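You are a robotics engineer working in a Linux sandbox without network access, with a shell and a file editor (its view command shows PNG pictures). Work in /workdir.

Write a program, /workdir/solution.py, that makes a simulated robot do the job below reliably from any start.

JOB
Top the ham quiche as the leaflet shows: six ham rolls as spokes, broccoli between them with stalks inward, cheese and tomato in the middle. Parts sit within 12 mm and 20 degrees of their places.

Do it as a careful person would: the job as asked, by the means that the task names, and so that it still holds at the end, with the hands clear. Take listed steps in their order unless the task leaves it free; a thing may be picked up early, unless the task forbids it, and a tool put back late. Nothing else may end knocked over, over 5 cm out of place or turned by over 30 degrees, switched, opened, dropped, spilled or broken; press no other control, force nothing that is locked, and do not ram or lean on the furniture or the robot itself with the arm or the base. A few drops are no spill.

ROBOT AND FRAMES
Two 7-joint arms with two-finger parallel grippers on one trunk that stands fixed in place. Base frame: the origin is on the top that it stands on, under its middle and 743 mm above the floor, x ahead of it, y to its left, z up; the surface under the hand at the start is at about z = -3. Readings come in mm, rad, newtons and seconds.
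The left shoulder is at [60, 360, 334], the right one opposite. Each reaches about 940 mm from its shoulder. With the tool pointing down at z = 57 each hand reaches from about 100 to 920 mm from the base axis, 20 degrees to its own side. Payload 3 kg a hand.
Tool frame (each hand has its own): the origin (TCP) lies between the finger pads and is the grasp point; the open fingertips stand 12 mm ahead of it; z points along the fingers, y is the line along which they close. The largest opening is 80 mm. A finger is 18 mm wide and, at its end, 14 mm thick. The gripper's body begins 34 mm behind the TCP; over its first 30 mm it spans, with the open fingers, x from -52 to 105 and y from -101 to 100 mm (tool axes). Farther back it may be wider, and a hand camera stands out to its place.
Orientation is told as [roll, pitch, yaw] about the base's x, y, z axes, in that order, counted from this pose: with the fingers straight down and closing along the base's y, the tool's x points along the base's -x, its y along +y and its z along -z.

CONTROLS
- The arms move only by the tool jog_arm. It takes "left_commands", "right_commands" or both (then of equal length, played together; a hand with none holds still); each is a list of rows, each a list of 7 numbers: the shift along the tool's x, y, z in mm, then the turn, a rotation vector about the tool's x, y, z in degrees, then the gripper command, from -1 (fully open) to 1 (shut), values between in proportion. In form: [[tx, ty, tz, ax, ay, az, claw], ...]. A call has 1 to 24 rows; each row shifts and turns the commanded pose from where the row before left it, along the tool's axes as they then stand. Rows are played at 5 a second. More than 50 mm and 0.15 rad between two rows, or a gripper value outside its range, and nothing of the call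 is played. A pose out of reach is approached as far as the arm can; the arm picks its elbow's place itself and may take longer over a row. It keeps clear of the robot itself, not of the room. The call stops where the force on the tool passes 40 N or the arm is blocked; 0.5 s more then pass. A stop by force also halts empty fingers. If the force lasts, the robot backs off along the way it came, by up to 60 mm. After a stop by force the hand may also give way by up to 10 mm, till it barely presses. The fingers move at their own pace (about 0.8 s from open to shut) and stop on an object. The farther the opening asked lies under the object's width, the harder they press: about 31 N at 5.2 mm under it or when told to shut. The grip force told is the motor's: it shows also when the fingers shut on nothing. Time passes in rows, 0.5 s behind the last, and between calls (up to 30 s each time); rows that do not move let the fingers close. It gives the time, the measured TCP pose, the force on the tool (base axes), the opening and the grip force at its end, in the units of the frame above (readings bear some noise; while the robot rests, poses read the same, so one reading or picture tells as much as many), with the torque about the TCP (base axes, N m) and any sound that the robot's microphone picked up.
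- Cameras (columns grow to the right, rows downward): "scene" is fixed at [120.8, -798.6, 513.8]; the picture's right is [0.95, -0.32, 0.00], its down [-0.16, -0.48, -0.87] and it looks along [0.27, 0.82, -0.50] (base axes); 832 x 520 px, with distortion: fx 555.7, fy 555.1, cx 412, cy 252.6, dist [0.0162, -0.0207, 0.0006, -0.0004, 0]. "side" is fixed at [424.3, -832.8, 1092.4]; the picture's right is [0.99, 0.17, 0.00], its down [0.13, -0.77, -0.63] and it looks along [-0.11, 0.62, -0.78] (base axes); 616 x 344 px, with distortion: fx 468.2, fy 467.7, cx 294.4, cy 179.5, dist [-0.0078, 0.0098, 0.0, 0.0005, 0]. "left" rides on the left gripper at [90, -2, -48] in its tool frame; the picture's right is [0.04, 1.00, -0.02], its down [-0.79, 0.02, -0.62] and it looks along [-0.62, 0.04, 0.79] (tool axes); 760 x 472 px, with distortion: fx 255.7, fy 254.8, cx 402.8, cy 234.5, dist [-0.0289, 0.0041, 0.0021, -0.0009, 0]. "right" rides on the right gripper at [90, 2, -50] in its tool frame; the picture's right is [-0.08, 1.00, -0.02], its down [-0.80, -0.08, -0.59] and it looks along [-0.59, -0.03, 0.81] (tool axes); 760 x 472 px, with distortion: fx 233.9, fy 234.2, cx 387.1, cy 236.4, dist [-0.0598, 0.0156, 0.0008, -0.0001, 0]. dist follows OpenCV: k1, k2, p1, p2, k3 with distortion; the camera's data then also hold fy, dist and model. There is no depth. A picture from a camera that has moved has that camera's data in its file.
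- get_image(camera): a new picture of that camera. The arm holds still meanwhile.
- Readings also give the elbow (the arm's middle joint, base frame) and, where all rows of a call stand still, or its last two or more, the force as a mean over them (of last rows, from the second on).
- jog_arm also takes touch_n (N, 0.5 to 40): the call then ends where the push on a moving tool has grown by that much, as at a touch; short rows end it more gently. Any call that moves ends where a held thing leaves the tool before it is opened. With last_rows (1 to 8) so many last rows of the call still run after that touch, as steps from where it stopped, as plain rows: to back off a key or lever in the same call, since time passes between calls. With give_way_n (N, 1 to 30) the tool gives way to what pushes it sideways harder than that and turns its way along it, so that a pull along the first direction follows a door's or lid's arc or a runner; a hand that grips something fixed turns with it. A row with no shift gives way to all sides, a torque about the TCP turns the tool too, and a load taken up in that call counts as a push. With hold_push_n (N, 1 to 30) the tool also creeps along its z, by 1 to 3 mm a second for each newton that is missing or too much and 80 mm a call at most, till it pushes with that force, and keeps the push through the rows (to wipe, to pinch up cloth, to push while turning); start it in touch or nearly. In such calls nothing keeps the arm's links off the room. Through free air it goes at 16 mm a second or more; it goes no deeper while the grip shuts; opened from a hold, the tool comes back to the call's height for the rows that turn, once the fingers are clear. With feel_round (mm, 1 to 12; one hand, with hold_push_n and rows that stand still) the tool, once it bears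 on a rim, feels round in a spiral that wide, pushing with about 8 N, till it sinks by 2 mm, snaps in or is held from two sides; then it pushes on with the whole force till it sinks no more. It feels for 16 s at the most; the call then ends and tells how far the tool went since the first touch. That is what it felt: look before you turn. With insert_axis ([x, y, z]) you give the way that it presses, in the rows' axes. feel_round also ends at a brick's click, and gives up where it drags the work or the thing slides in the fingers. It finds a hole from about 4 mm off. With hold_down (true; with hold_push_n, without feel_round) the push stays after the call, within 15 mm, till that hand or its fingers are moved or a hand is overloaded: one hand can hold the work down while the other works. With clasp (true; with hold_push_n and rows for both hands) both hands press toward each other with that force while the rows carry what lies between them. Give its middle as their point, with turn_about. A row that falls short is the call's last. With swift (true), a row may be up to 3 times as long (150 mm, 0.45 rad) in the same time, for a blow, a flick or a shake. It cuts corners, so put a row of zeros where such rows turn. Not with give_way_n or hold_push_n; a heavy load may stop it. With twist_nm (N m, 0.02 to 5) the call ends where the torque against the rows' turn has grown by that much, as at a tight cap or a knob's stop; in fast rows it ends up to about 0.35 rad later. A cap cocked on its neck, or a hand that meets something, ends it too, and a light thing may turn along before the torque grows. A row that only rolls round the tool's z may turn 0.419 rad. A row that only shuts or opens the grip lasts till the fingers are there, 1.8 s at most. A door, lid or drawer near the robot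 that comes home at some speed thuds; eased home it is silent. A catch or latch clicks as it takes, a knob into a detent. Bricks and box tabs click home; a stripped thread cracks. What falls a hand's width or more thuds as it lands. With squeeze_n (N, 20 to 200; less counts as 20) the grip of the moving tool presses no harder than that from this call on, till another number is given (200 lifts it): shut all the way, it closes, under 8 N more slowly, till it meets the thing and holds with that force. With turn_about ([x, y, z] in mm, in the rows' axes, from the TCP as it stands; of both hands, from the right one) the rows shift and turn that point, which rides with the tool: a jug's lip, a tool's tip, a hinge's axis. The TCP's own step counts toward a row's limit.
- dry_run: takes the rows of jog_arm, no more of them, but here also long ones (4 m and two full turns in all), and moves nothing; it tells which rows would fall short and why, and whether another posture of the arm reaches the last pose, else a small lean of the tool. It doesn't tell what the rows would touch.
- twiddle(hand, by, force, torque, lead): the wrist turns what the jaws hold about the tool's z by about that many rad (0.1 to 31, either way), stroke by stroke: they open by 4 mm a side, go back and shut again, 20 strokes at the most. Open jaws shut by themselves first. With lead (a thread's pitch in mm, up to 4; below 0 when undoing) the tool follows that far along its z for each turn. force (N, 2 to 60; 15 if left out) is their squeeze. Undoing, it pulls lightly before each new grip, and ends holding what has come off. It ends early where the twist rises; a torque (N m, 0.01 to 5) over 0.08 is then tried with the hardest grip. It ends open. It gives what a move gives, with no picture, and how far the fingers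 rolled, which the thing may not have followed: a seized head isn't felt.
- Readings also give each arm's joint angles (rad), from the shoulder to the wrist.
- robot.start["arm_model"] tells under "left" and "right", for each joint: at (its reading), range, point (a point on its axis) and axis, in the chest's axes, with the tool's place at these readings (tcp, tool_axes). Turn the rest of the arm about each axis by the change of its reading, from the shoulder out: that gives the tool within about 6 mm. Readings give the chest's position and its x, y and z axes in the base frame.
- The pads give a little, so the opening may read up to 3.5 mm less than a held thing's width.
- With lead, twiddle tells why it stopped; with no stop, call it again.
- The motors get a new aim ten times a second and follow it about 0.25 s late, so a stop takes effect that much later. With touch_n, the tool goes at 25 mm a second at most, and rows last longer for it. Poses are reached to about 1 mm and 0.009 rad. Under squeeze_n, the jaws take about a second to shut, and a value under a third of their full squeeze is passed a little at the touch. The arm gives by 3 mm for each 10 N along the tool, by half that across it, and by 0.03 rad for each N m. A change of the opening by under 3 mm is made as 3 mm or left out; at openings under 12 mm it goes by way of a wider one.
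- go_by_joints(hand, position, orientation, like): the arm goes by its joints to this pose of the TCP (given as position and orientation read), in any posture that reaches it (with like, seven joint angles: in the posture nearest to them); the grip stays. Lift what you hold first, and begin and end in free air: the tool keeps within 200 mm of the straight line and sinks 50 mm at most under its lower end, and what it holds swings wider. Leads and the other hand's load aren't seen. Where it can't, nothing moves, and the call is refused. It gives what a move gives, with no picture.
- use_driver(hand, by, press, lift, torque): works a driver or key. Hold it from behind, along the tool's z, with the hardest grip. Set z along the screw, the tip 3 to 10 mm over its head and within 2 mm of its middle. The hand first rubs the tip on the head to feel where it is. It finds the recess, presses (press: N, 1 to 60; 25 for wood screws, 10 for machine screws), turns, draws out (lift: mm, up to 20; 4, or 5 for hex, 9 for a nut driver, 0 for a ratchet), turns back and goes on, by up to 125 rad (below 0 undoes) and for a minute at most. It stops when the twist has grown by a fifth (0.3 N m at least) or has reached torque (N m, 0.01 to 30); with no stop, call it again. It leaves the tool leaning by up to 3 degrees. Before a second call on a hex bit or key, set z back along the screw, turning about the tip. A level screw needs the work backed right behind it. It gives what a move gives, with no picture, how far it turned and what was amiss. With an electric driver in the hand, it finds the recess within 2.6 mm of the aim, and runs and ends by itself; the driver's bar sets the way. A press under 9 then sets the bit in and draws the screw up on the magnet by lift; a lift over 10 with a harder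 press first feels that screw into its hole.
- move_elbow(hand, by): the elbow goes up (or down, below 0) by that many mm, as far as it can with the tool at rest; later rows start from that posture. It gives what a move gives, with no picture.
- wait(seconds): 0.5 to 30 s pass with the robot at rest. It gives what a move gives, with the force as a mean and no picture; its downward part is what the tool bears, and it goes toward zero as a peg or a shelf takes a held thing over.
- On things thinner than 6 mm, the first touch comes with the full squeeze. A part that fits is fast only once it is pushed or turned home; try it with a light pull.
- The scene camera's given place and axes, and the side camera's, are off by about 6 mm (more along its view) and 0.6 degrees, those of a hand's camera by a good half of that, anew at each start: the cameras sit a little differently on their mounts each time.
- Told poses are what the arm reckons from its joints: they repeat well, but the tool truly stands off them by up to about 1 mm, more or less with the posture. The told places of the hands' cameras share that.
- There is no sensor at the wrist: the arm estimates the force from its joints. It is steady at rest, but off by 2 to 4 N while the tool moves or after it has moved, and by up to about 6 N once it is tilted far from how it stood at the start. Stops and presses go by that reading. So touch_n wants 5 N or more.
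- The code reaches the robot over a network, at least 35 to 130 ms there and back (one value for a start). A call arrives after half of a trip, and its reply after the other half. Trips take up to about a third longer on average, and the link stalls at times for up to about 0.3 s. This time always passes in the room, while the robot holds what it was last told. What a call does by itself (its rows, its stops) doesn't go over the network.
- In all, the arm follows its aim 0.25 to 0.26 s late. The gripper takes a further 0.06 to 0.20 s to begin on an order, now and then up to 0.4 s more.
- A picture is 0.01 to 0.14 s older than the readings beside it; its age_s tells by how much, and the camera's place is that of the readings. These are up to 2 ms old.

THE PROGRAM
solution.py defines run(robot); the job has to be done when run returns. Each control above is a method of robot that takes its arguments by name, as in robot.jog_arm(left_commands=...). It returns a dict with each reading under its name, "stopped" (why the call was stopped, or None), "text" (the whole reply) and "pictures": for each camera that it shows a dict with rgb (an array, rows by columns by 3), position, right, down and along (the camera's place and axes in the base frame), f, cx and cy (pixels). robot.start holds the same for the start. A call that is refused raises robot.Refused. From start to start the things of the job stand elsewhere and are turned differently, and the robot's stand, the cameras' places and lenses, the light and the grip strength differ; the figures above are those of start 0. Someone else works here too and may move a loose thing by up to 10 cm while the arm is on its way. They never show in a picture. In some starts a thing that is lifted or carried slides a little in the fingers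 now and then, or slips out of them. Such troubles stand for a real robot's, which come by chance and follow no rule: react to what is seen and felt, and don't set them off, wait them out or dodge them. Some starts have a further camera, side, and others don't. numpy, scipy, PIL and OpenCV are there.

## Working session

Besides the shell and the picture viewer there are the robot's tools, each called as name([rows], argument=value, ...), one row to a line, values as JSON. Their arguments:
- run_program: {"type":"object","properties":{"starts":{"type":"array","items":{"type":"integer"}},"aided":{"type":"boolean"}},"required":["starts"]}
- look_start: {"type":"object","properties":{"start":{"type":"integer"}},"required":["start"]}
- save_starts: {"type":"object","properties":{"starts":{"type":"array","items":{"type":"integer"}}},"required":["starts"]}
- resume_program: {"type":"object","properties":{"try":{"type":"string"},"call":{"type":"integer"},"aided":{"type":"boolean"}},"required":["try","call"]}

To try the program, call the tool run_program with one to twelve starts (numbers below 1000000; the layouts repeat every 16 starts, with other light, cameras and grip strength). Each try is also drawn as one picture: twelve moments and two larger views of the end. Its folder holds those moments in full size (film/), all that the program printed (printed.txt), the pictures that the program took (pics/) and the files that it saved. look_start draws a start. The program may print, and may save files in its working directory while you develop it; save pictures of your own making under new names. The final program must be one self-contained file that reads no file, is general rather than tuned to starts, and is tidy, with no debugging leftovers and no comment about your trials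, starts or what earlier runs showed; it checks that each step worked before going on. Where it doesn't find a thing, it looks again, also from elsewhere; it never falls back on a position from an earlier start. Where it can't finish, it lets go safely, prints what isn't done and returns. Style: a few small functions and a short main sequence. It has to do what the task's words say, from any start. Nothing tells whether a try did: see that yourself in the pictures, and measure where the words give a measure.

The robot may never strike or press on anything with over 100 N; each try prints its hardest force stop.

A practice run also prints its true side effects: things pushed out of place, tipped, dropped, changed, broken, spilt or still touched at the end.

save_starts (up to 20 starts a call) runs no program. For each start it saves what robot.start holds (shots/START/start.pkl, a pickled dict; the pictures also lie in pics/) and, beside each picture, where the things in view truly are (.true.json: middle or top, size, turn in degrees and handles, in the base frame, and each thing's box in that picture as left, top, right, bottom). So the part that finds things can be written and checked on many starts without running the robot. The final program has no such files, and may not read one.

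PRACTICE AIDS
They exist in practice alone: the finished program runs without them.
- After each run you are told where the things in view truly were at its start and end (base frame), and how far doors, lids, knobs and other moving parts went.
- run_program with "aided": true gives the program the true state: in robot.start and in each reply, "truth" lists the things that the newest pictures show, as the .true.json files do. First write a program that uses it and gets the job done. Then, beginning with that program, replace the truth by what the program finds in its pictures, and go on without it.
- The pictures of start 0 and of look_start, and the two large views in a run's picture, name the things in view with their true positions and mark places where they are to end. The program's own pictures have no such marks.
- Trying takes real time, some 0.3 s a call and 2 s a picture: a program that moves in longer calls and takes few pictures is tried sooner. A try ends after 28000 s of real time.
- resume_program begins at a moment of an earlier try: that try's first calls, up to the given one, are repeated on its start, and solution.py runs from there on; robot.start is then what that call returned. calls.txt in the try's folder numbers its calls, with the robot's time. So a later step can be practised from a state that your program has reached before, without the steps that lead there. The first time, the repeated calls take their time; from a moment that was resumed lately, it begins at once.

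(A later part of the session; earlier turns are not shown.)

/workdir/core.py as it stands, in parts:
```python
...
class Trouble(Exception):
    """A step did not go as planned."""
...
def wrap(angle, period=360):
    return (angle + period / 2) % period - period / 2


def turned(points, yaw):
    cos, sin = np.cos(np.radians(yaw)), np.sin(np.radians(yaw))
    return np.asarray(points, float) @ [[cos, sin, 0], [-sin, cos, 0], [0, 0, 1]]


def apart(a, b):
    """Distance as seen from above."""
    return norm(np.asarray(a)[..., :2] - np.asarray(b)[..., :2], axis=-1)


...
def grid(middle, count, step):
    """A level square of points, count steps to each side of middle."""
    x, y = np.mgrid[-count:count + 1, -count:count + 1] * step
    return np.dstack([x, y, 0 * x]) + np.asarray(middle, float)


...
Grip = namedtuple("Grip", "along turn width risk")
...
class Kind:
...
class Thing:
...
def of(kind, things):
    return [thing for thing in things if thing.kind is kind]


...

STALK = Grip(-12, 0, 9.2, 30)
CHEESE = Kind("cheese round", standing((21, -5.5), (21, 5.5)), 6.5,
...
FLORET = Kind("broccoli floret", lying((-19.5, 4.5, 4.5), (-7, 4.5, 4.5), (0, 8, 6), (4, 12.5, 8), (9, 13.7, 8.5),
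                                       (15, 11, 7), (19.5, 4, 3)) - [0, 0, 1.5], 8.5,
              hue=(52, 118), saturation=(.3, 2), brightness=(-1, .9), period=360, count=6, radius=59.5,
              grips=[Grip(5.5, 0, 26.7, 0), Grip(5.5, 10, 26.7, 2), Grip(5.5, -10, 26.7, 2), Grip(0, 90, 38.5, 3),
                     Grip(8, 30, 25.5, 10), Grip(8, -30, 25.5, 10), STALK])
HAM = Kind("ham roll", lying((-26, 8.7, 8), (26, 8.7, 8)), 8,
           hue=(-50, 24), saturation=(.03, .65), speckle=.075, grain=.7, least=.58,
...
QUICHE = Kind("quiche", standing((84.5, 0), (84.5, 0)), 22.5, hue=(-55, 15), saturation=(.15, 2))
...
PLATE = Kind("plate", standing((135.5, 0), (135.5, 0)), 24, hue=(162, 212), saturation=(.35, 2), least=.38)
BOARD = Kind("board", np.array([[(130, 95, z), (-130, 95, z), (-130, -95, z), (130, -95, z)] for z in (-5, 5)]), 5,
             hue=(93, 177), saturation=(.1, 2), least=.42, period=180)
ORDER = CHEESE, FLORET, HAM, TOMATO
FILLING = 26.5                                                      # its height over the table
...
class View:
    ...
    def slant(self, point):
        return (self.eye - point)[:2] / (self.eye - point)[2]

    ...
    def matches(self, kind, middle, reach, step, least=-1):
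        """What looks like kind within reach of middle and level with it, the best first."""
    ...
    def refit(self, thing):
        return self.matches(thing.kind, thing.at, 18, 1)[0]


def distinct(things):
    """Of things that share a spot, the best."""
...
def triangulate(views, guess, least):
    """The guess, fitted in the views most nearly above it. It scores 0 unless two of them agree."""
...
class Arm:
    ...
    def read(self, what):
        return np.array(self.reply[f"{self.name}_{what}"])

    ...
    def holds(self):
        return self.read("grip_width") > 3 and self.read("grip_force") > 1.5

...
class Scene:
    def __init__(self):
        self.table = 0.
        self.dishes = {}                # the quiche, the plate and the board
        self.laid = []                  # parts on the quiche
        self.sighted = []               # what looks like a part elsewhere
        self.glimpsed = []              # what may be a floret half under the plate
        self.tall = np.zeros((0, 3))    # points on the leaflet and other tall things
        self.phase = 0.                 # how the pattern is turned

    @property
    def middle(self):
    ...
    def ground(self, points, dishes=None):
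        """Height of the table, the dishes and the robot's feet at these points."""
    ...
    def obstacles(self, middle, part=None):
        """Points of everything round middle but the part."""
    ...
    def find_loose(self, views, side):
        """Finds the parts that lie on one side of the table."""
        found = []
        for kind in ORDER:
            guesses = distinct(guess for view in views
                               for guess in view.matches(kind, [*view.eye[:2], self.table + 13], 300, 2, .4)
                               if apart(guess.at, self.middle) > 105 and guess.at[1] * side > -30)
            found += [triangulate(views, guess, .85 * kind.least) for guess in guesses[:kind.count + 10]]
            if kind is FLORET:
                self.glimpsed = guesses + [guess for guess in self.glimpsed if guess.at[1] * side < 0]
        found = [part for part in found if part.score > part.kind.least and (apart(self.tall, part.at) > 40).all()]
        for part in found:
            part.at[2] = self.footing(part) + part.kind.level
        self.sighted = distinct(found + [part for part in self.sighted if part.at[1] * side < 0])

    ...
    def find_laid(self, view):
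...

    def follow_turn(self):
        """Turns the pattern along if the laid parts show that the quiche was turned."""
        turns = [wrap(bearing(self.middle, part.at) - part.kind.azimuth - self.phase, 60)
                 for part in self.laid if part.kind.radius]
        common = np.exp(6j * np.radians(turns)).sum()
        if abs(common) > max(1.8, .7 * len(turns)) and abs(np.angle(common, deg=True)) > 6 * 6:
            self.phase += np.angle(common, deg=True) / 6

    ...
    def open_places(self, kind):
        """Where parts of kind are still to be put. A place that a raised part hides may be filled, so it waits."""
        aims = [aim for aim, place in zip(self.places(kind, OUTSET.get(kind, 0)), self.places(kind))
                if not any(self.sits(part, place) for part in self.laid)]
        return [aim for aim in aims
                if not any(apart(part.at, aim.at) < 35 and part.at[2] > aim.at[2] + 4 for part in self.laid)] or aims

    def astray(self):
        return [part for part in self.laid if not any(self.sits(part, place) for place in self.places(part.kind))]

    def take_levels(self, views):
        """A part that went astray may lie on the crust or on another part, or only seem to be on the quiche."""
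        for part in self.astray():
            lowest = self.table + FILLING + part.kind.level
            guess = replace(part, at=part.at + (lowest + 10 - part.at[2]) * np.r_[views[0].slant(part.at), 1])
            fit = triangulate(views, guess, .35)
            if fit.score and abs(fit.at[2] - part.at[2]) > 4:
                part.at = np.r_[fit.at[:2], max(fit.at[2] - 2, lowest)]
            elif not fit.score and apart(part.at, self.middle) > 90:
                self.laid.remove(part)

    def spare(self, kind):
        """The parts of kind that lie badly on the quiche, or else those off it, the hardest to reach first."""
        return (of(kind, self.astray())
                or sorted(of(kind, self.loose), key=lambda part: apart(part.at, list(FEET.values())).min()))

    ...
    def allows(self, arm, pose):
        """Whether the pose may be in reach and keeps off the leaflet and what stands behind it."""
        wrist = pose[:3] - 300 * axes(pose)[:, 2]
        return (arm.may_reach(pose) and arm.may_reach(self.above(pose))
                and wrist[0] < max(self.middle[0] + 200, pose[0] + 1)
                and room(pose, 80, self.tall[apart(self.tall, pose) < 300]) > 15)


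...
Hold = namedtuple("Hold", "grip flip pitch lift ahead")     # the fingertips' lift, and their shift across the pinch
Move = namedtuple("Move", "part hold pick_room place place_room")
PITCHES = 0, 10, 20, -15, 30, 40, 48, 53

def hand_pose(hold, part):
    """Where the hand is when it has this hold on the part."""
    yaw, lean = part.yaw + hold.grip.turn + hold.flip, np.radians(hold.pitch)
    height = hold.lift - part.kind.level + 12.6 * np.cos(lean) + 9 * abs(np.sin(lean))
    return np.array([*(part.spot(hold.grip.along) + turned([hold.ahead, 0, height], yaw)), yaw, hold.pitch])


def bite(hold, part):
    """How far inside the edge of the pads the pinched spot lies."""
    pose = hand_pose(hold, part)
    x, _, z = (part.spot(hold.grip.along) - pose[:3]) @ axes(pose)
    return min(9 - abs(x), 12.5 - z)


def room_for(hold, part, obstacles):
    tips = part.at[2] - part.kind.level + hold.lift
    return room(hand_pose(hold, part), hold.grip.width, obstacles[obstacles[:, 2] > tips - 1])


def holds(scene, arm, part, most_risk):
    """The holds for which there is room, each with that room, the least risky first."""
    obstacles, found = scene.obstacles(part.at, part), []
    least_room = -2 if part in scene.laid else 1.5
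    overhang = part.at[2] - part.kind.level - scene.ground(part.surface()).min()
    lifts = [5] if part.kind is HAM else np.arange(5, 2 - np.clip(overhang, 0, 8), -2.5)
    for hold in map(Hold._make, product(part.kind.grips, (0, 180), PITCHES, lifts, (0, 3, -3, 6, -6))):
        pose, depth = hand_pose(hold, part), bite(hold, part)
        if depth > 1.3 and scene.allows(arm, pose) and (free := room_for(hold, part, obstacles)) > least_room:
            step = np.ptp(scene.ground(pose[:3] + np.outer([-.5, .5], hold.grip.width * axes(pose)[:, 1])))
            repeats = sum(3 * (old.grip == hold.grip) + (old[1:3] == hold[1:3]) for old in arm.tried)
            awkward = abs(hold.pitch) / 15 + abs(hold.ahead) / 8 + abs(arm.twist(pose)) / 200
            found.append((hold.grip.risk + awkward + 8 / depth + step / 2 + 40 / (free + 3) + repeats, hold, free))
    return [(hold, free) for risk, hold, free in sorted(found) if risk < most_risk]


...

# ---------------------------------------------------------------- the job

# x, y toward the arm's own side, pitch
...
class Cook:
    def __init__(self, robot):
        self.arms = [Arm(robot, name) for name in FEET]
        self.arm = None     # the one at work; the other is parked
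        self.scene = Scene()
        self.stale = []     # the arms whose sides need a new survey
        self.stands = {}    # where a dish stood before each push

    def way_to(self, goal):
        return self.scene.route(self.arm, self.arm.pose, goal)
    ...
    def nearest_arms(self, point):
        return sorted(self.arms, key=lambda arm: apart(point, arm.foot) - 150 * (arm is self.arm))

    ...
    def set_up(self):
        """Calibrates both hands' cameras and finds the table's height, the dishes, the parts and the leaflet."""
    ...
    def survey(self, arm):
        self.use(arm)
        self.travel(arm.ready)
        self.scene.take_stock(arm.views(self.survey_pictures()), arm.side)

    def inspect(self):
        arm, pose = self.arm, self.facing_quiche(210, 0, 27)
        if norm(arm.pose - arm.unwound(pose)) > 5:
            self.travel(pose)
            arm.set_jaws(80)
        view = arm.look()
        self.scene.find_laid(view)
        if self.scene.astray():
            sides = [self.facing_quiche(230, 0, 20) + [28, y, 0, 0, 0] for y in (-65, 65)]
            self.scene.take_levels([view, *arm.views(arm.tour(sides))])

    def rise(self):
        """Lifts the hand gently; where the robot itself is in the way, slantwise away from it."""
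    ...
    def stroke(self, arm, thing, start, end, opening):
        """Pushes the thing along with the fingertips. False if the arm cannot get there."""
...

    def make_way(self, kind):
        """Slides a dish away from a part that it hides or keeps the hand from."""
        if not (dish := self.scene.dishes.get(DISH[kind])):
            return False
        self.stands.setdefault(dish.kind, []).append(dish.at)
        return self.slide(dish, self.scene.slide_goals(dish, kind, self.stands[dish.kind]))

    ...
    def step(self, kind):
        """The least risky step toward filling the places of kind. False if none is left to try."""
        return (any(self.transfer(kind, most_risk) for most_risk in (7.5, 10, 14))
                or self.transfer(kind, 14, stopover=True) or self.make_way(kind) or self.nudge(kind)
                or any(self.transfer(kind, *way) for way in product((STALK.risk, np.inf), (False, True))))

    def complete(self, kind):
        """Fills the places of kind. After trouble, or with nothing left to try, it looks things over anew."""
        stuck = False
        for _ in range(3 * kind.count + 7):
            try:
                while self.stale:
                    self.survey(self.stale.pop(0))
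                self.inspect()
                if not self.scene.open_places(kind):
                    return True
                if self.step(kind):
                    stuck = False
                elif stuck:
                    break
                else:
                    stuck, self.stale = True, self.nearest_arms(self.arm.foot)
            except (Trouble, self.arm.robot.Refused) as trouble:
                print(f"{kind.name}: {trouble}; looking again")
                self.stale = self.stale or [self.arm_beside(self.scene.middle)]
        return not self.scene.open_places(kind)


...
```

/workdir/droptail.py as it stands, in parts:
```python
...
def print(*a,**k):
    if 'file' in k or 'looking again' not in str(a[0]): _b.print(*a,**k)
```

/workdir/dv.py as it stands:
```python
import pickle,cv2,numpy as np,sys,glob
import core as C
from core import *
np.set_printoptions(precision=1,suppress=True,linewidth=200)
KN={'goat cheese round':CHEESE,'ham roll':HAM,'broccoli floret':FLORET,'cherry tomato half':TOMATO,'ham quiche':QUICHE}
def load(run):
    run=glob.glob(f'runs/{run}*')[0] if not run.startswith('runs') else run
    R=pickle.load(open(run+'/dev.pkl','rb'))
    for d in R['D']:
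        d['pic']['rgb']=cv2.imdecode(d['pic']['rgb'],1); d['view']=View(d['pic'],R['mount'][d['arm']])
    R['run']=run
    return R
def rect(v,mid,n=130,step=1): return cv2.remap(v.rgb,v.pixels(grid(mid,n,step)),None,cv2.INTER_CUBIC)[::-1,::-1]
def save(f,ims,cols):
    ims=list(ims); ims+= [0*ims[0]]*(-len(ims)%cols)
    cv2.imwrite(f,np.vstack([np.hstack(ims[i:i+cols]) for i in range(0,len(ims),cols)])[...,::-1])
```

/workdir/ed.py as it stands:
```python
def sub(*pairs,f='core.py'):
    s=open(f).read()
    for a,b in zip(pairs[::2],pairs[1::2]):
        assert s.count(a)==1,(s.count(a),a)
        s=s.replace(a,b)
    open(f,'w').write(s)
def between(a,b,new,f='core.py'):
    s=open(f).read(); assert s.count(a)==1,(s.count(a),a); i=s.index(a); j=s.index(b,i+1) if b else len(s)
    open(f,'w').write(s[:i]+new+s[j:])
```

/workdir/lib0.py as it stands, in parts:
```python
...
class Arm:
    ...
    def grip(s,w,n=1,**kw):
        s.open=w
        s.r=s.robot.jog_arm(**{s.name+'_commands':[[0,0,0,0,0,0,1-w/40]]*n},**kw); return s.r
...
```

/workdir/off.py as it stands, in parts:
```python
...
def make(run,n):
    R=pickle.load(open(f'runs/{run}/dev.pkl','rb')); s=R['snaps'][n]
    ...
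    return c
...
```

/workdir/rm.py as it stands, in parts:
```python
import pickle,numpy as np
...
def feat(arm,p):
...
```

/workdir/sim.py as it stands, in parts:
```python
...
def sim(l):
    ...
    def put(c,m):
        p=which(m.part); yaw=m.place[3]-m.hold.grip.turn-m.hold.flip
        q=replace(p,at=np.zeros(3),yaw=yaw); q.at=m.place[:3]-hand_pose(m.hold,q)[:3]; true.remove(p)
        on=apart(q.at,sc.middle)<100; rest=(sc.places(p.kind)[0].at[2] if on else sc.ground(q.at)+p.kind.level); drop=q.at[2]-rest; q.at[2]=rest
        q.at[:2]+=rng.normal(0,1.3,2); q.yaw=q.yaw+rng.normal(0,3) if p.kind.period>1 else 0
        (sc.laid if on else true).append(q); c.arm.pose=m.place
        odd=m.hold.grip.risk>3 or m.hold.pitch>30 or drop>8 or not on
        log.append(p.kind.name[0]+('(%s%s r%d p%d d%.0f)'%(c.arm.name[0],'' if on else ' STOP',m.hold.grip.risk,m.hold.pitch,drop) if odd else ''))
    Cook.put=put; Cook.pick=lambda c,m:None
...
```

```bash
cd /workdir && cat ed.py && python3 - <<'EOF'
from ed import *
sub('hue=(52, 118), saturation=(.3, 2), brightness=(-1, .9), period=360','hue=(48, 126), saturation=(.3, 2), brightness=(-1, .97), period=360')
sub('''HAM = Kind("ham roll"''','''UPENDED = replace(FLORET, shape=FLORET.shape @ Rotation.from_euler("y", -52, degrees=True).as_matrix(), level=18)
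HAM = Kind("ham roll"''')
sub('''        self.phase = 0.                 # how the pattern is turned
''','''        self.phase = 0.                 # how the pattern is turned
        self.strictness = 1.            # the share of its least score that a loose part needs
''')
sub('''            found += [triangulate(views, guess, .85 * kind.least) for guess in guesses[:kind.count + 10]]
''','''            fits = [triangulate(views, guess, .85 * least) for guess in guesses[:kind.count + 10]]
            found += [part for part in fits if part.score > least and (apart(self.tall, part.at) > 40).all()]
''')
sub('''        for kind in ORDER:
            guesses = distinct(guess for view in views
''','''        for kind in ORDER:
            least = kind.least * (.85 if kind is self.missed else 1)
            guesses = distinct(guess for view in views
''')
sub('''        self.strictness = 1.            # the share of its least score that a loose part needs
''','''        self.missed = None              # the kind for which weaker matches count, as no better one is at hand
''')
sub('''        found = [part for part in found if part.score > part.kind.least and (apart(self.tall, part.at) > 40).all()]
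''','')
sub('''    def follow_turn(self):''','''    def upended(self, view):
        """The laid florets that seem to stand on their crowns."""
        return [fit for part in of(FLORET, self.laid)
                if (fit := view.refit(Thing(UPENDED, part.at + [0, 0, UPENDED.level - FLORET.level]))).score
                > part.score + .04]

    def follow_turn(self):''')
sub('''# ---------------------------------------------------------------- the job
''','''def sweeps(scene, arm, floret):
    """The hand's first and last poses that tip an upended floret over, but pass above one that lies flat."""
    for pitch, flip in product((0, 20), (0, 180)):
        ends = [hand_pose(Hold(Grip(along, 0, 0, 0), flip, pitch, 23, 0), floret) for along in (32, -12)]
        if all(scene.allows(arm, pose) for pose in ends):
            yield ends


# ---------------------------------------------------------------- the job
''')
sub('''        self.stands = {}    # where a dish stood before each push
''','''        self.stands = {}    # where a dish stood before each push
        self.swept = []     # the florets that were taken for upended
''')
sub('''        self.scene.find_laid(view)
        if self.scene.astray():
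''','''        self.scene.find_laid(view)
        for floret in self.scene.upended(view):
            if self.tip_over(floret):
                raise Trouble("a floret seemed to stand on its crown")
        if self.scene.astray():
''')
sub('''    def make_way(self, kind):''','''    def tip_over(self, floret):
        """Sweeps over the floret, unless an earlier sweep has left it as it was."""
        if any(apart(floret.at, old.at) < 4 for old in self.swept):
            return False
        self.swept.append(floret)
        return any(self.stroke(self.arm, floret, *ends, opening=4) for ends in sweeps(self.scene, self.arm, floret))

    def make_way(self, kind):''')
between('''        stuck = False
        for _ in range(3 * kind.count + 7):''','''            except (Trouble, self.arm.robot.Refused) as trouble:
                print(f"{kind.name}''','''        for _ in range(3 * kind.count + 7):
            try:
                while self.stale:
                    self.survey(self.stale.pop(0))
                self.inspect()
                if not self.scene.open_places(kind):
                    return True
                if self.step(kind):
                    self.scene.missed = None
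                elif self.scene.missed is kind:
                    break
                else:
                    self.scene.missed, self.stale = kind, self.nearest_arms(self.arm.foot)
''')
EOF
sed -n '/def complete/,/^def top/p' core.py; sed -n '/def find_loose/,/def footing/p' core.py
```

```text
def sub(*pairs,f='core.py'):
    s=open(f).read()
    for a,b in zip(pairs[::2],pairs[1::2]):
        assert s.count(a)==1,(s.count(a),a)
        s=s.replace(a,b)
    open(f,'w').write(s)
def between(a,b,new,f='core.py'):
    s=open(f).read(); assert s.count(a)==1,(s.count(a),a); i=s.index(a); j=s.index(b,i+1) if b else len(s)
    open(f,'w').write(s[:i]+new+s[j:])
    def complete(self, kind):
        """Fills the places of kind. After trouble, or with nothing left to try, it looks things over anew."""
        for _ in range(3 * kind.count + 7):
            try:
                while self.stale:
                    self.survey(self.stale.pop(0))
                self.inspect()
                if not self.scene.open_places(kind):
                    return True
                if self.step(kind):
                    self.scene.missed = None
                elif self.scene.missed is kind:
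                    break
                else:
                    self.scene.missed, self.stale = kind, self.nearest_arms(self.arm.foot)
            except (Trouble, self.arm.robot.Refused) as trouble:
                print(f"{kind.name}: {trouble}; looking again")
                self.stale = self.stale or [self.arm_beside(self.scene.middle)]
        return not self.scene.open_places(kind)


def top_quiche(cook):
    def find_loose(self, views, side):
        """Finds the parts that lie on one side of the table."""
        found = []
        for kind in ORDER:
            least = kind.least * (.85 if kind is self.missed else 1)
            guesses = distinct(guess for view in views
                               for guess in view.matches(kind, [*view.eye[:2], self.table + 13], 300, 2, .4)
                               if apart(guess.at, self.middle) > 105 and guess.at[1] * side > -30)
            fits = [triangulate(views, guess, .85 * least) for guess in guesses[:kind.count + 10]]
            found += [part for part in fits if part.score > least and (apart(self.tall, part.at) > 40).all()]
            if kind is FLORET:
                self.glimpsed = guesses + [guess for guess in self.glimpsed if guess.at[1] * side < 0]
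        for part in found:
            part.at[2] = self.footing(part) + part.kind.level
        self.sighted = distinct(found + [part for part in self.sighted if part.at[1] * side < 0])

    def footing(self, part):
```

```bash
cd /workdir && cat > u2.py <<'EOF'
from dv import *
K={k.name:k for k in ORDER+(QUICHE,PLATE,BOARD)}; f=lambda L:[Thing(K[n],np.array(a),y,q) for n,a,y,q in L]
runs=sorted(glob.glob('runs/04[18]_*')+glob.glob('runs/05[29]_*')+glob.glob('runs/06[1-9]_*'))[int(sys.argv[1])::2]
for run in runs:
    R=load(run); S=R['snaps']; mid=[d for d in f(S[max(S)]['dishes']) if d.kind is QUICHE][0].at; z=R['table']+FILLING; o=[]
    for d in [d for d in R['D'] if d['tag']=='inspect'][2::3]:
        v=d['view']
        if norm(v.slant(mid))>.15: continue
        for p in v.matches(FLORET,[*mid[:2],z+8.5],90,2,.42):
            p=v.refit(p); q=v.refit(Thing(UPENDED,p.at+[0,0,9.5])); o.append((round(float(q.score-p.score),2),round(d['clock'])))
    print(run[-3:],len(o),*sorted(o)[::-1][:8 if '296' in run else 2])
EOF
(OMP_NUM_THREADS=1 python3 u2.py 0 & OMP_NUM_THREADS=1 python3 u2.py 1; wait) 2>&1 | tr -d '(,)' | sort -k3 -g -r | head -12
```

```text
296 23 0.16 808 0.15 1172 0.14 1299 0.14 963 -0.12 1172 -0.12 963 -0.13 2076 -0.13 1299
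235 37 -0.01 991 -0.01 991
267 10 -0.02 802 -0.09 802
219 35 -0.03 962 -0.03 897
208 41 -0.03 1227 -0.04 1227
308 47 -0.04 738 -0.04 372
293 35 -0.04 957 -0.06 1093
263 36 -0.05 782 -0.06 1084
240 41 -0.05 1092 -0.06 1009
268 44 -0.06 821 -0.06 501
265 37 -0.06 604 -0.07 912
253 37 -0.06 910 -0.06 910
```

```bash
cd /workdir && cat mkresume.py; python3 -c "
import pickle; print(list(pickle.load(open('runs/061_start296/dev.pkl','rb'))['snaps']))"; cat body_k.py
```

```text
# python3 mkresume.py run call [body.py]: solution.py that resumes from the snapshot at or before call
import sys,pickle,glob,numpy as np
R=pickle.load(open(glob.glob(f'runs/{sys.argv[1]}*')[0]+'/dev.pkl','rb'))
n=max(k for k in R['snaps'] if k<=int(sys.argv[2])); print('resume at call',n)
s=open('core.py').read()+open('devtail.py').read()+f'''
def _restore(c):
    s={R['snaps'][n]!r}; sc=c.scene; K={{k.name:k for k in ORDER+(QUICHE,PLATE,BOARD)}}
    f=lambda L:[Thing(K[n],np.array(a),y,q) for n,a,y,q in L]
    sc.table={float(R['table'])}; sc.tall=np.array({R['tall'].round(1).tolist()}); sc.phase=s['phase']
    sc.dishes={{d.kind:d for d in f(s['dishes'])}}; sc.sighted=f(s['loose']); sc.laid=f(s['laid']); sc.glimpsed=f(s.get('glimpsed',[]))
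    for k,v in s.get('stands',{{}}).items(): c.stands[K[k]]=list(np.array(v))
    for a in c.arms:
        a.mount=np.array({ {k:v.tolist() for k,v in R['mount'].items()} }[a.name])
        if a.name==s['arm']: c.arm=a; a.opening=s['opening']
Cook.set_up=_restore
'''
if len(sys.argv)>3: s+=open(sys.argv[3]).read()
open('solution.py','w').write(s)
[122, 143, 201, 264, 291, 316, 371, 426, 481, 502, 527, 572, 615, 638, 660, 705, 769, 791, 844, 868, 896, 916, 946, 972, 998, 1057, 1121, 1158, 1210, 1271, 1328, 1383]
def top_quiche(c):
    c.set_up(); P('RESULT',c.complete(KIND)); print('open',len(c.scene.open_places(KIND)))
```

```bash
cd /workdir && cat > body_u.py <<'EOF'
def top_quiche(c):
    c.set_up()
    for i in range(5):
        try:
            c.stale=[]; c.inspect()
            if not c.scene.astray(): break
            c.step(FLORET)
        except Trouble as t: print(t)
EOF
python3 mkresume.py 061_start296 201 body_u.py
```

```text
resume at call 201
```

resume_program(try="061_start296", call=201)

```text
start 296: the program ran to its end; ended at 353 s after 48 calls; force stops 0; side effects: none; picture: runs/062_start296/film.png
truly, at the start (base frame, mm): ham quiche middle [339.0, -104.0, 22.0], turned -82.0 degrees; broccoli floret middle [280.0, 240.0, 11.0], turned -66.0 degrees; broccoli floret middle [164.0, 246.0, 7.0], turned 66.0 degrees; broccoli floret middle [313.0, 62.0, 7.0], turned 135.0 degrees; broccoli floret middle [320.0, 270.0, 11.0], turned -44.0 degrees; broccoli floret middle [273.0, 195.0, 11.0], turned -153.0 degrees; broccoli floret middle [336.0, 125.0, 11.0], turned -100.0 degrees; ham roll middle [315.0, -306.0, 17.0], turned -145.0 degrees; ham roll middle [321.0, -388.0, 17.0], turned 90.0 degrees; ham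 roll middle [371.0, -415.0, 17.0], turned -153.0 degrees; ham roll middle [394.0, -275.0, 17.0], turned -105.0 degrees; ham roll middle [422.0, -334.0, 17.0], turned 11.0 degrees; ham roll middle [446.0, -388.0, 17.0], turned -31.0 degrees; goat cheese round middle [338.0, -515.0, 12.0], turned -57.0 degrees; cherry tomato half middle [239.0, -369.0, 7.0], turned -59.0 degrees; ham board middle [394.0, -385.0, 4.0], turned -66.0 degrees
truly, at the end (base frame, mm): ham quiche middle [340.0, -105.0, 22.0], turned -82.0 degrees; broccoli floret middle [331.0, 195.0, 10.0], turned -154.0 degrees; broccoli floret middle [164.0, 246.0, 7.0], turned 66.0 degrees; broccoli floret middle [313.0, 62.0, 7.0], turned 135.0 degrees; broccoli floret middle [320.0, 270.0, 11.0], turned -44.0 degrees; broccoli floret middle [273.0, 195.0, 11.0], turned -153.0 degrees; broccoli floret middle [336.0, 125.0, 11.0], turned -100.0 degrees; ham roll middle [315.0, -306.0, 17.0], turned -145.0 degrees; ham roll middle [321.0, -388.0, 17.0], turned 90.0 degrees; ham roll middle [371.0, -415.0, 17.0], turned -153.0 degrees; ham roll middle [394.0, -275.0, 17.0], turned -105.0 degrees; ham roll middle [422.0, -334.0, 17.0], turned 11.0 degrees; ham roll middle [446.0, -388.0, 17.0], turned -31.0 degrees; goat cheese round middle [341.0, -104.0, 31.0], turned 6.0 degrees; cherry tomato half middle [239.0, -369.0, 7.0], turned -59.0 degrees; quiche leaflet middle [607.0, -67.0, 131.0], turned -80.0 degrees
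a floret seemed to stand on its crown
The quiche is topped.
```

```bash
cd /workdir && grep -vE "loose|straight" runs/062*/log.txt | sed 's/ J \[.*//' | cut -c1-200; python3 mkresume.py 061_start296 502 body_u.py
```

```text
  272 laid [340.7, -105.9] c0:1.2,0.9,0(0.88) b240:-23.0,-4.3,-117(0.55)
  292   low [293.0, -110.3, 60.7, 139.6, 0.0] err [-0.8, -0.2, -0.7] F [-0.1, -0.5, 2.6] w 4.2 0.1
  296 STROKE True left b[317.4,-131.0,43.1]140(0.66) [293.0, -110.0, 61.0, 140.0, 0.0] [327.0, -139.0]
  296 TROUBLE in inspect a floret seemed to stand on its crown 
  306 laid [340.6, -106.3] c0:1.2,1.0,0(0.88) b240:-22.0,11.7,-97(0.75)
  311 LEVELS 3 b[331.9,-144.6,33.6]143(0.75)
  322 plan right b[331.9,-144.6,33.6]143(0.75) 24 targets risk 14 True 3 dry 0s 
  322 MOVE call 31 right b[331.9,-144.6,33.6]143(0.75) (0, 90) (180.0, 0.0, 2.5, -3.0) room 8.6 -> [335.0, 193.0, 19.0, 480.0, 0.0] room 13.2
  331   low [330.1, -147.0, 40.2, 413.4, 0.0] err [0.1, -0.5, 0.4] F [-0.1, -0.5, 0.0] w 46.8 0.1
  332   grip 0.0 35.9 16.0
  342   low [335.1, 192.5, 18.7, 480.0, 0.0] err [-0.3, -0.9, -0.0] F [0.5, -0.5, 0.5] w 35.9 15.8
  353 laid [340.4, -104.8] c0:1.4,0.9,0(0.86)
  353 END real 82s cpu 7s
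resume at call 502
```

resume_program(try="061_start296", call=502)

```text
start 296: the program ran to its end; ended at 752 s after 41 calls; force stops 0; side effects: none; picture: runs/063_start296/film.png
truly, at the start (base frame, mm): ham quiche middle [339.0, -104.0, 22.0], turned -82.0 degrees; broccoli floret middle [280.0, 240.0, 11.0], turned -66.0 degrees; broccoli floret middle [164.0, 246.0, 7.0], turned 66.0 degrees; broccoli floret middle [313.0, 62.0, 7.0], turned 135.0 degrees; broccoli floret middle [320.0, 270.0, 11.0], turned -44.0 degrees; broccoli floret middle [273.0, 195.0, 11.0], turned -153.0 degrees; broccoli floret middle [336.0, 125.0, 11.0], turned -100.0 degrees; ham roll middle [315.0, -306.0, 17.0], turned -145.0 degrees; ham roll middle [321.0, -388.0, 17.0], turned 90.0 degrees; ham roll middle [371.0, -415.0, 17.0], turned -153.0 degrees; ham roll middle [394.0, -275.0, 17.0], turned -105.0 degrees; ham roll middle [422.0, -334.0, 17.0], turned 11.0 degrees; ham roll middle [446.0, -388.0, 17.0], turned -31.0 degrees; goat cheese round middle [338.0, -515.0, 12.0], turned -57.0 degrees; cherry tomato half middle [239.0, -369.0, 7.0], turned -59.0 degrees; ham board middle [394.0, -385.0, 4.0], turned -66.0 degrees
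truly, at the end (base frame, mm): ham quiche middle [339.0, -104.0, 22.0], turned -82.0 degrees; broccoli floret middle [307.0, -47.0, 32.0], turned 121.0 degrees; broccoli floret middle [164.0, 246.0, 7.0], turned 66.0 degrees; broccoli floret middle [313.0, 62.0, 7.0], turned 135.0 degrees; broccoli floret middle [320.0, 270.0, 11.0], turned -44.0 degrees; broccoli floret middle [273.0, 195.0, 11.0], turned -153.0 degrees; broccoli floret middle [336.0, 125.0, 11.0], turned -100.0 degrees; ham roll middle [315.0, -306.0, 17.0], turned -145.0 degrees; ham roll middle [321.0, -388.0, 17.0], turned 90.0 degrees; ham roll middle [371.0, -415.0, 17.0], turned -153.0 degrees; ham roll middle [394.0, -275.0, 17.0], turned -105.0 degrees; ham roll middle [422.0, -334.0, 17.0], turned 11.0 degrees; ham roll middle [446.0, -388.0, 17.0], turned -31.0 degrees; goat cheese round middle [340.0, -103.0, 31.0], turned 6.0 degrees; cherry tomato half middle [239.0, -369.0, 7.0], turned -59.0 degrees; quiche leaflet middle [607.0, -67.0, 131.0], turned -80.0 degrees
a floret seemed to stand on its crown
The quiche is topped.
```

```bash
cd /workdir && grep -vE "loose|straight" runs/063*/log.txt | sed 's/ J \[.*//' | cut -c1-200
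```

```text
    0 laid [339.2, -103.9] c0:1.3,1.0,0(0.86) b120:12.0,-5.8,121(0.51)
  700   low [289.3, -20.9, 60.7, 124.0, 0.0] err [-0.8, -0.3, -0.0] F [-0.1, 0.6, 1.3] w 4.9 0.1
  705 STROKE True right b[307.2,-47.4,43.1]124(0.70) [289.0, -21.0, 61.0, 124.0, 0.0] [314.0, -57.0]
  705 TROUBLE in inspect a floret seemed to stand on its crown 
  713 laid [339.5, -103.7] c0:1.2,1.0,0(0.86) b120:-16.5,-2.3,3(0.75)
  718 LEVELS 3 b[320.4,-66.7,37.1]123(0.75)
  718 MOVE call 22 right b[320.4,-66.7,37.1]123(0.75) (5.5, 0) (0.0, 0.0, 0.0, 0.0) room 14.8 -> [305.0, -44.0, 39.0, 120.0, 0.0] room 3.3
  730   low [317.4, -62.1, 41.2, 123.1, 0.0] err [0.2, -0.2, -0.1] F [0.0, 0.3, 0.9] w 40.8 0.1
  732   grip 0.0 25.2 16.5
  741 TROUBLE in jog stopped in row 16 (right hand): the force on the tool changed by as mu 
  741   low [305.2, -44.4, 38.7, 120.0, 0.0] err [1.1, 0.2, 2.4] F [-0.1, 0.2, 1.0] w 25.2 16.9
  752 laid [339.6, -103.7] c0:1.1,1.1,0(0.85) b120:6.5,-1.1,0(0.72)
  752 END real 63s cpu 5s
```

```bash
cd /workdir && python3 - <<'EOF'
from ed import *
sub('abs(fit.at[2] - part.at[2]) > 4:','abs(fit.at[2] - part.at[2]) > 7:')
EOF
grep -E "SLIDE|STROKE|MOVE.*b\[1[89]|plan.*b\[1[89]" runs/061_start292/log.txt runs/061_start308/log.txt | cut -c24-200; cat > s4.py <<'EOF'
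from off import *
from rm import feat
R=pickle.load(open('runs/061_start292/dev.pkl','rb'))
n=[n for n,s in R['snaps'].items() if len(s['stands'].get('plate',[]))==2][0]
c=make('061_start292',n); sc=c.scene; p=sc.spare(FLORET)[0]; arm=c.arms[0]; print(p.at,p.yaw,sc.dishes[PLATE].at)
ob=sc.obstacles(p.at,p); foot=apart(ob,arm.foot)<80
for g in FLORET.grips[:6]:
  for flip in (0,180):
    for pitch in (40,44,48,53):
        h=Hold(g,flip,pitch,5,3); ps=hand_pose(h,p); F=feat('left',ps)
        if F[0]>60 and F[2]>190: print(g[:2],flip,pitch,'yaw %.0f'%wrap(ps[3]),'bite',[round(bite(h._replace(lift=l,ahead=a),p),1) for l in(5,2.5) for a in (0,3,6)],'allows',sc.allows(arm,ps),'room foot %.1f other %.1f'%(room_for(h,p,ob[foot]),room_for(h,p,ob[~foot])),F[[0,2,3]].round())
EOF
python3 s4.py | sed 's/np.float64//g'
```

```text
xt:  420 SLIDE call 273 p[311.5,290.9,18.7]0(0.66) 84 goals [[326.2, 250.5, 18.7]]
xt:  436 STROKE True left p[311.5,290.9,18.7]0(0.66) [337.0, 219.0, 22.0, -70.0, 0.0] [357.0, 166.0]
xt:  497 plan right b[190.1,360.2,3.2]300(0.77) 1 targets risk 14 False 2 dry 0s short: row 8, 9, 10, 11, 12 (row 8: the arm would meet the robot's b
xt:  497 plan right b[190.1,360.2,3.2]300(0.77) 156 targets risk 14 False 1 dry 1s short: row 8, 9, 10, 11, 12 (row 8: the arm would meet the robot's b
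xt:  497 SLIDE call 322 p[326.4,252.5,18.7]0(0.69) 4 goals [[357.4, 252.3, 18.7]]
xt:  518 STROKE True left p[326.4,252.5,18.7]0(0.69) [402.0, 252.0, 22.0, -0.0, 0.0] [447.0, 252.0]
xt:  586 plan right b[190.0,360.5,3.2]300(0.77) 1 targets risk 14 False 2 dry 0s short: row 8, 9, 10, 11, 12 (row 8: the arm would meet the robot's b
xt:  586 plan right b[190.0,360.5,3.2]300(0.77) 156 targets risk 14 False 3 dry 1s short: row 8, 9, 10, 11, 12 (row 8: the arm would meet the robot's b
xt:  586 SLIDE call 379 p[354.3,247.8,18.7]0(0.68) 0 goals []
xt:  586 plan right b[190.0,360.5,3.2]300(0.77) 1 targets risk 30 False 3 dry 0s short: row 8, 9, 10, 11, 12 (row 8: the arm would meet the robot's b
xt:  596 plan left b[190.0,360.5,3.2]300(0.77) 156 targets risk 30 True 3 dry 0s 
xt:  596 MOVE call 388 left b[190.0,360.5,3.2]300(0.77) (0, 90) (0.0, 48.0, 5.0, 3.0) room 3.6 -> [324.0, 245.0, 20.0, 270.0, 48.0] room 7.8
xt: 1066 SLIDE call 679 p[354.0,247.6,18.7]0(0.68) 2 goals [[311.5, 290.9, 18.7]]
xt: 1096 STROKE True right p[354.0,247.6,18.7]0(0.68) [301.0, 302.0, 22.0, 135.0, 0.0] [248.0, 355.0]
xt:  444 SLIDE call 295 p[311.7,290.2,18.7]0(0.68) 84 goals [[352.1, 275.5, 18.7]]
xt:  466 STROKE True left p[311.7,290.2,18.7]0(0.68) [383.0, 264.0, 22.0, -20.0, 0.0] [437.0, 245.0]
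xt:  526 plan right b[190.2,359.9,3.2]300(0.73) 1 targets risk 14 False 2 dry 0s short: row 8, 9, 10, 11, 12 (row 8: the arm would meet the other arm
xt:  526 plan right b[190.2,359.9,3.2]300(0.73) 156 targets risk 14 False 1 dry 1s short: row 8, 9, 10, 11, 12 (row 8: the arm would meet the other arm
xt:  526 SLIDE call 346 p[348.2,273.6,18.7]0(0.69) 4 goals [[357.6, 251.7, 18.7]]
xt:  546 STROKE True left p[348.2,273.6,18.7]0(0.69) [378.0, 204.0, 22.0, -67.0, 0.0] [393.0, 169.0]
xt:  611 plan right b[190.0,359.8,3.2]300(0.74) 156 targets risk 14 False 3 dry 1s short: row 8, 9, 10, 11, 12 (row 8: the arm would meet the other arm
xt:  611 SLIDE call 401 p[357.9,253.6,18.7]0(0.68) 0 goals []
xt:  611 plan right b[190.0,359.8,3.2]300(0.74) 1 targets risk 30 False 3 dry 0s short: row 8, 9, 10, 11, 12 (row 8: the arm would meet the robot's b
xt:  620 plan left b[190.0,359.8,3.2]300(0.74) 156 targets risk 30 True 3 dry 0s 
xt:  620 MOVE call 410 left b[190.0,359.8,3.2]300(0.74) (0, 90) (0.0, 48.0, 5.0, 3.0) room 3.7 -> [328.0, 251.0, 20.0, 270.0, 48.0] room 7.8
xt: 1159 SLIDE call 756 p[357.8,253.7,18.7]0(0.68) 2 goals [[311.7, 290.2, 18.7]]
xt: 1194 STROKE True right p[357.8,253.7,18.7]0(0.68) [298.0, 301.0, 22.0, 142.0, 0.0] [241.0, 346.0]
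[190.03687828 360.52855925   3.21329563] 300.2535949922742 [354.25777349 247.76885682  18.71329563]
(5.5, 0) 0 40 yaw -60 bite [(1.3), (1.4), (-0.5), (2.9), (3.3), (1.4)] allows False room foot 8.7 other -1.5 [ 80. 197.  52.]
(5.5, 0) 0 44 yaw -60 bite [(0.8), (1.9), (-0.2), (2.5), (3.7), (1.6)] allows False room foot 11.7 other -4.9 [ 84. 211.  56.]
(5.5, 0) 0 48 yaw -60 bite [(0.4), (2.4), (0.3), (2.2), (4.2), (1.9)] allows False room foot 14.5 other -8.1 [ 87. 225.  60.]
(5.5, 0) 0 53 yaw -60 bite [(-0.0), (1.8), (0.9), (2.0), (3.8), (2.4)] allows True room foot 17.8 other -11.7 [ 92. 243.  65.]
(5.5, 10) 0 40 yaw -50 bite [(1.3), (1.4), (-0.5), (2.9), (3.3), (1.4)] allows False room foot 10.4 other -1.1 [ 83. 206.  42.]
(5.5, 10) 0 44 yaw -50 bite [(0.8), (1.9), (-0.2), (2.5), (3.7), (1.6)] allows False room foot 10.4 other -4.5 [ 86. 220.  46.]
(5.5, 10) 0 48 yaw -50 bite [(0.4), (2.4), (0.3), (2.2), (4.2), (1.9)] allows False room foot 15.6 other -8.4 [ 89. 235.  50.]
(5.5, 10) 0 53 yaw -50 bite [(-0.0), (1.8), (0.9), (2.0), (3.8), (2.4)] allows True room foot 17.3 other -13.2 [ 94. 254.  55.]
(5.5, -10) 0 44 yaw -70 bite [(0.8), (1.9), (-0.2), (2.5), (3.7), (1.6)] allows False room foot -1.1 other -3.6 [ 65. 200.  66.]
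(5.5, -10) 0 48 yaw -70 bite [(0.4), (2.4), (0.3), (2.2), (4.2), (1.9)] allows False room foot 2.4 other -6.4 [ 69. 214.  70.]
(5.5, -10) 0 53 yaw -70 bite [(-0.0), (1.8), (0.9), (2.0), (3.8), (2.4)] allows False room foot 4.9 other -7.7 [ 73. 231.  75.]
(0, 90) 0 40 yaw 30 bite [(1.3), (1.4), (-0.5), (2.9), (3.3), (1.4)] allows False room foot 3.7 other 7.8 [ 70. 216. 114.]
(0, 90) 0 44 yaw 30 bite [(0.8), (1.9), (-0.2), (2.5), (3.7), (1.6)] allows False room foot 6.1 other 5.8 [ 75. 231. 118.]
(0, 90) 0 48 yaw 30 bite [(0.4), (2.4), (0.3), (2.2), (4.2), (1.9)] allows True room foot 10.5 other 3.6 [ 81. 246. 122.]
(0, 90) 0 53 yaw 30 bite [(-0.0), (1.8), (0.9), (2.0), (3.8), (2.4)] allows True room foot 15.1 other -0.5 [ 89. 266. 127.]
(8, 30) 0 40 yaw -30 bite [(1.3), (1.4), (-0.5), (2.9), (3.3), (1.4)] allows False room foot 6.2 other -2.5 [ 73. 221.  59.]
(8, 30) 0 44 yaw -30 bite [(0.8), (1.9), (-0.2), (2.5), (3.7), (1.6)] allows False room foot 8.4 other -5.9 [ 79. 236.  63.]
(8, 30) 0 48 yaw -30 bite [(0.4), (2.4), (0.3), (2.2), (4.2), (1.9)] allows True room foot 12.9 other -9.2 [ 85. 252.  67.]
(8, 30) 0 53 yaw -30 bite [(-0.0), (1.8), (0.9), (2.0), (3.8), (2.4)] allows True room foot 17.1 other -12.6 [ 93. 271.  72.]
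```

```bash
cd /workdir && python3 - <<'EOF'
from ed import *
sub('PITCHES = 0, 10, 20, -15, 30, 40, 48, 53','PITCHES = 0, 10, 20, -15, 30, 40, 47, 50, 53')
EOF
sed -i 's/PITCHES = 0, 10, 20, -15, 30, 40, 47, 50, 53/PITCHES = 0, 10, 20, -15, 30, 40, 48, 50, 53/' core.py
grep -E "^L11" s3.txt | sed -E 's/h\([lr] r[02] p-?[0-9]+ d[0-9]+\)/h/g' | cut -c1-170;  grep -E "SLIDE|STROKE|MOVE.* b\[|plan.*b\[" runs/061_start299/log.txt | cut -c1-190; cat > s4.py <<'EOF'
from off import *
R=pickle.load(open('runs/061_start299/dev.pkl','rb'))
n=[n for n,s in R['snaps'].items() if len(s['laid'])==6][0]
c=make('061_start299',n); sc=c.scene; p=sc.spare(FLORET)[0]; print(p.at,p.yaw,sc.dishes[PLATE].at)
for arm in c.arms:
  for risk in (14,30,1e9):
    H=holds(sc,arm,p,risk); print(arm.name,risk,len(H),sorted({(h.grip[:2],h.flip,h.pitch) for h,f in H}))
EOF
python3 s4.py | sed 's/np.float64//g' | cut -c1-500
```

```text
L11 s2 048_start235 ok   92s c b b b b(l STOP r3 p0 d1) b b(l STOP r3 p48 d1) b b(l STOP r3 p0 d1) b h h h h h h t
L11 s3 048_start235 ok   36s c b b b b(l STOP r3 p0 d1) b b(l STOP r3 p0 d1) b b(l STOP r3 p48 d1) b h h h h h h t
L11 s4 048_start235 ok   29s c b b b b(l STOP r3 p0 d1) b b(l STOP r3 p0 d1) b b(l STOP r3 p48 d1) b h h h h h h t
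L11 s5 048_start235 ok   27s c b b b b(l STOP r3 p0 d1) b b(l STOP r3 p0 d1) b b(l STOP r3 p48 d1) b h h h h h h t
L11 s6 059_start267 ok   38s c b b b b(l STOP r3 p0 d1) b b(l STOP r3 p48 d1) b STUCK b(l STOP r3 p20 d1) b h h h h h h t
L11 s7 048_start235 ok   22s c b b b b(l STOP r3 p0 d1) b b(l STOP r3 p48 d1) b b(l STOP r3 p0 d1) b h h h h h h t
L11 s8 048_start235 ok   20s c b b b b(l STOP r3 p0 d1) b b(l STOP r3 p0 d1) b b(l STOP r3 p48 d1) b h h h h h h t
L11 s9 048_start235 ok   20s c b b b b(l STOP r3 p0 d1) b b(l STOP r3 p0 d1) b b(l STOP r3 p48 d1) b h h h h h h t
L11 s10 048_start235 ok   22s c b b b b(l STOP r3 p0 d1) b b(l STOP r3 p48 d1) b b(l STOP r3 p0 d1) b h h h h h h t
L11 s11 048_start235 ok   19s c b b b b(l STOP r3 p0 d1) b b(l STOP r3 p0 d1) b b(l STOP r3 p48 d1) b h h h h h h t
  214 plan left b[298.2,458.1,9.2]227(0.64) 6 targets risk 10 True 3 dry 0s 
  214 MOVE call 150 left b[298.2,458.1,9.2]227(0.64) (5.5, 0) (180.0, 20.0, 2.5, 0.0) room 5.9 -> [262.0, 143.0, 42.0, 360.0, 20.0] room 4.1
  244 MOVE call 170 left b[341.4,457.4,9.2]230(0.74) (5.5, 0) (180.0, 10.0, 2.5, 0.0) room 22.9 -> [296.0, 202.0, 41.0, 300.0, 10.0] room 4.0
  293 plan right b[302.4,378.5,9.2]289(0.76) 4 targets risk 14 True 3 dry 0s 
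  293 MOVE call 194 right b[302.4,378.5,9.2]289(0.76) (5.5, -10) (180.0, 0.0, 5.0, 6.0) room 4.6 -> [362.0, 89.0, 42.0, 470.0, 0.0] room 6.2
  344 plan left b[378.8,498.3,9.2]134(0.75) 105 targets risk 14 True 3 dry 1s 
  344 MOVE call 218 left b[378.8,498.3,9.2]134(0.75) (0, 90) (180.0, 0.0, 2.5, -3.0) room 7.2 -> [355.0, 447.0, 17.0, 330.0, 0.0] room 26.3
  425 MOVE call 275 left b[356.8,446.3,9.2]64(0.77) (5.5, 0) (180.0, 0.0, 2.5, 0.0) room 22.2 -> [365.0, 202.0, 39.0, 240.0, 0.0] room 5.1
  464 SLIDE call 295 p[327.5,445.7,20.7]0(0.68) 0 goals []
  464 plan left b[280.8,517.1,9.2]213(0.66) 132 targets risk 30 True 2 dry 0s 
  464 MOVE call 297 left b[280.8,517.1,9.2]213(0.66) (0, 90) (0.0, 48.0, 2.5, 3.0) room 3.1 -> [330.0, 504.0, 19.0, 330.0, 48.0] room 5.6
  558 MOVE call 354 left b[328.9,504.9,9.2]239(0.72) (5.5, 0) (180.0, 0.0, 2.5, 0.0) room 12.0 -> [399.0, 143.0, 39.0, 180.0, 0.0] room 5.0
  600 SLIDE call 374 p[327.6,445.5,20.7]0(0.68) 0 goals []
  613 plan left b[377.0,383.2,9.2]56(0.69) 153 targets risk 30 True 2 dry 1s 
  613 MOVE call 378 left b[377.0,383.2,9.2]56(0.69) (0, 90) (180.0, 0.0, 5.0, -6.0) room 1.7 -> [352.0, 448.0, 19.0, 330.0, 0.0] room 26.4
  695 MOVE call 435 left b[357.6,445.6,9.2]62(0.73) (5.5, 0) (0.0, 0.0, 2.5, 0.0) room 24.4 -> [296.0, 84.0, 39.0, 240.0, 0.0] room 5.1
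[376.98466242 383.152796     9.21830801] 56.16198713634129 [327.57410907 445.45138973  20.71830801]
left 14 0 []
left 30 5 [((0, 90), 180, 0), ((0, 90), 180, 10), ((0, 90), 180, 20), ((0, 90), 180, 30)]
left 1000000000.0 5 [((0, 90), 180, 0), ((0, 90), 180, 10), ((0, 90), 180, 20), ((0, 90), 180, 30)]
right 14 0 []
right 30 0 []
right 1000000000.0 0 []
```

```bash
cd /workdir && python3 - <<'EOF'
from ed import *
sub('STALK = Grip(-12, 0, 9.2, 30)','STALK = Grip(-12, 0, 9.2, 50)',
'''    least_room = -2 if part in scene.laid else 1.5
''','',
'(free := room_for(hold, part, obstacles)) > least_room:','(free := room_for(hold, part, obstacles)) > -2:',
'''            found.append((hold.grip.risk + awkward + 8 / depth + step / 2 + 40 / (free + 3) + repeats, hold, free))
''','''            tight = 40 / (free + 3) + 20 * (free < 1.5 and part not in scene.laid)
            found.append((hold.grip.risk + awkward + 8 / depth + step / 2 + tight + repeats, hold, free))
''',
'product((STALK.risk, np.inf), (False, True))','product((30, STALK.risk, np.inf), (False, True))')
EOF
python3 - <<'EOF'
s=open('/workdir/sim.py').read()
s=s.replace("or drop>8 or not on","or drop>13.5 or not on or m.pick_room<1.5").replace("r%d p%d d%.0f)'","r%d p%d d%.0f f%.0f)'").replace("m.hold.pitch,drop)","m.hold.pitch,drop,m.pick_room)")
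s=s.replace("    log=[]\n","""    log=[]
    if seed>=100:   # the other worker moves one part
        for _ in range(200):
            p=true[rng.integers(len(true))]; q=replace(p,at=p.at+turned([rng.uniform(30,100),0,0],rng.uniform(0,360)),yaw=p.yaw+rng.uniform(-30,30)*(p.kind.period>1)); g=sc.ground(grid(q.at,1,22))
            if np.ptp(g)<1 and g.max()<sc.table+12 and all(apart(q.at,o.at)>42 for o in true if o is not p) and not (q.at[0]<175 and 245<abs(q.at[1])<470):
                q.at[2]=g.max()+q.kind.level; true[true.index(p)]=q; log.append('MOVED %s %s'%(q.kind.name[0],q.at[:2].round())); break
""")
open('/workdir/sim.py','w').write(s)
EOF
(OMP_NUM_THREADS=1 nohup sh -c 'for s in 12 100 101 102 103 104 105; do python3 sim.py $s; done' > s1.txt 2>&1 &) ; (OMP_NUM_THREADS=1 nohup sh -c 'for s in 13 106 107 108 109 110 111; do python3 sim.py $s; done' > s2.txt 2>&1 &); sleep 560; cat s1.txt s2.txt | wc -l;  cat s1.txt s2.txt | grep -E "FAIL|r50|STUCK|Error|f-|f0|f1\)" | cut -c1-300
```

```text
71
L11 s12 059_start267 ok   26s c b b b b(l STOP r3 p0 d1 f7) b b(l STOP r3 p48 d1 f4) b b(l r10 p30 d13 f-0) h h h h h h t
L11 s106 059_start267 ok   25s MOVED h [438.  -3.] c b b b b(l STOP r3 p0 d1 f7) b b(l STOP r3 p48 d1 f4) b b(l r10 p20 d15 f1) h h h h h SLIDEb43 h(l r2 p50 d13 f14) t
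```

```bash
cd /workdir && sleep 575; cat s1.txt s2.txt | wc -l
```

```text
142
```

```bash
cd /workdir && sleep 570; cat s1.txt s2.txt | wc -l;  cat s1.txt s2.txt | grep -E "FAIL|r50|STUCK|Error|f-|f0|f1\)" | cut -c1-300
```

```text
211
L11 s12 059_start267 ok   26s c b b b b(l STOP r3 p0 d1 f7) b b(l STOP r3 p48 d1 f4) b b(l r10 p30 d13 f-0) h h h h h h t
L11 s103 059_start267 ok   23s MOVED b [334. 426.] c b b b b(l STOP r3 p0 d1 f8) b b(l STOP r3 p48 d1 f4) b b(l r10 p20 d15 f1) h h h h h h t
L11 s106 059_start267 ok   25s MOVED h [438.  -3.] c b b b b(l STOP r3 p0 d1 f7) b b(l STOP r3 p48 d1 f4) b b(l r10 p20 d15 f1) h h h h h SLIDEb43 h(l r2 p50 d13 f14) t
L13 s108 052_start253 FAIL 49s MOVED t [ 176. -367.] c b b b b b b(l STOP r2 p53 d4 f8) b h h h h h h STUCK [([176.0, -367.0, 8.0], 0)]
L14 s108 048_start222 ok   14s MOVED c [ 353. -293.] c b(l r0 p40 d1 f21) b b b(l r0 p40 d1 f9) b b(r r2 p10 d10 f-1) h h h h h h t(r r0 p48 d4 f3)
```

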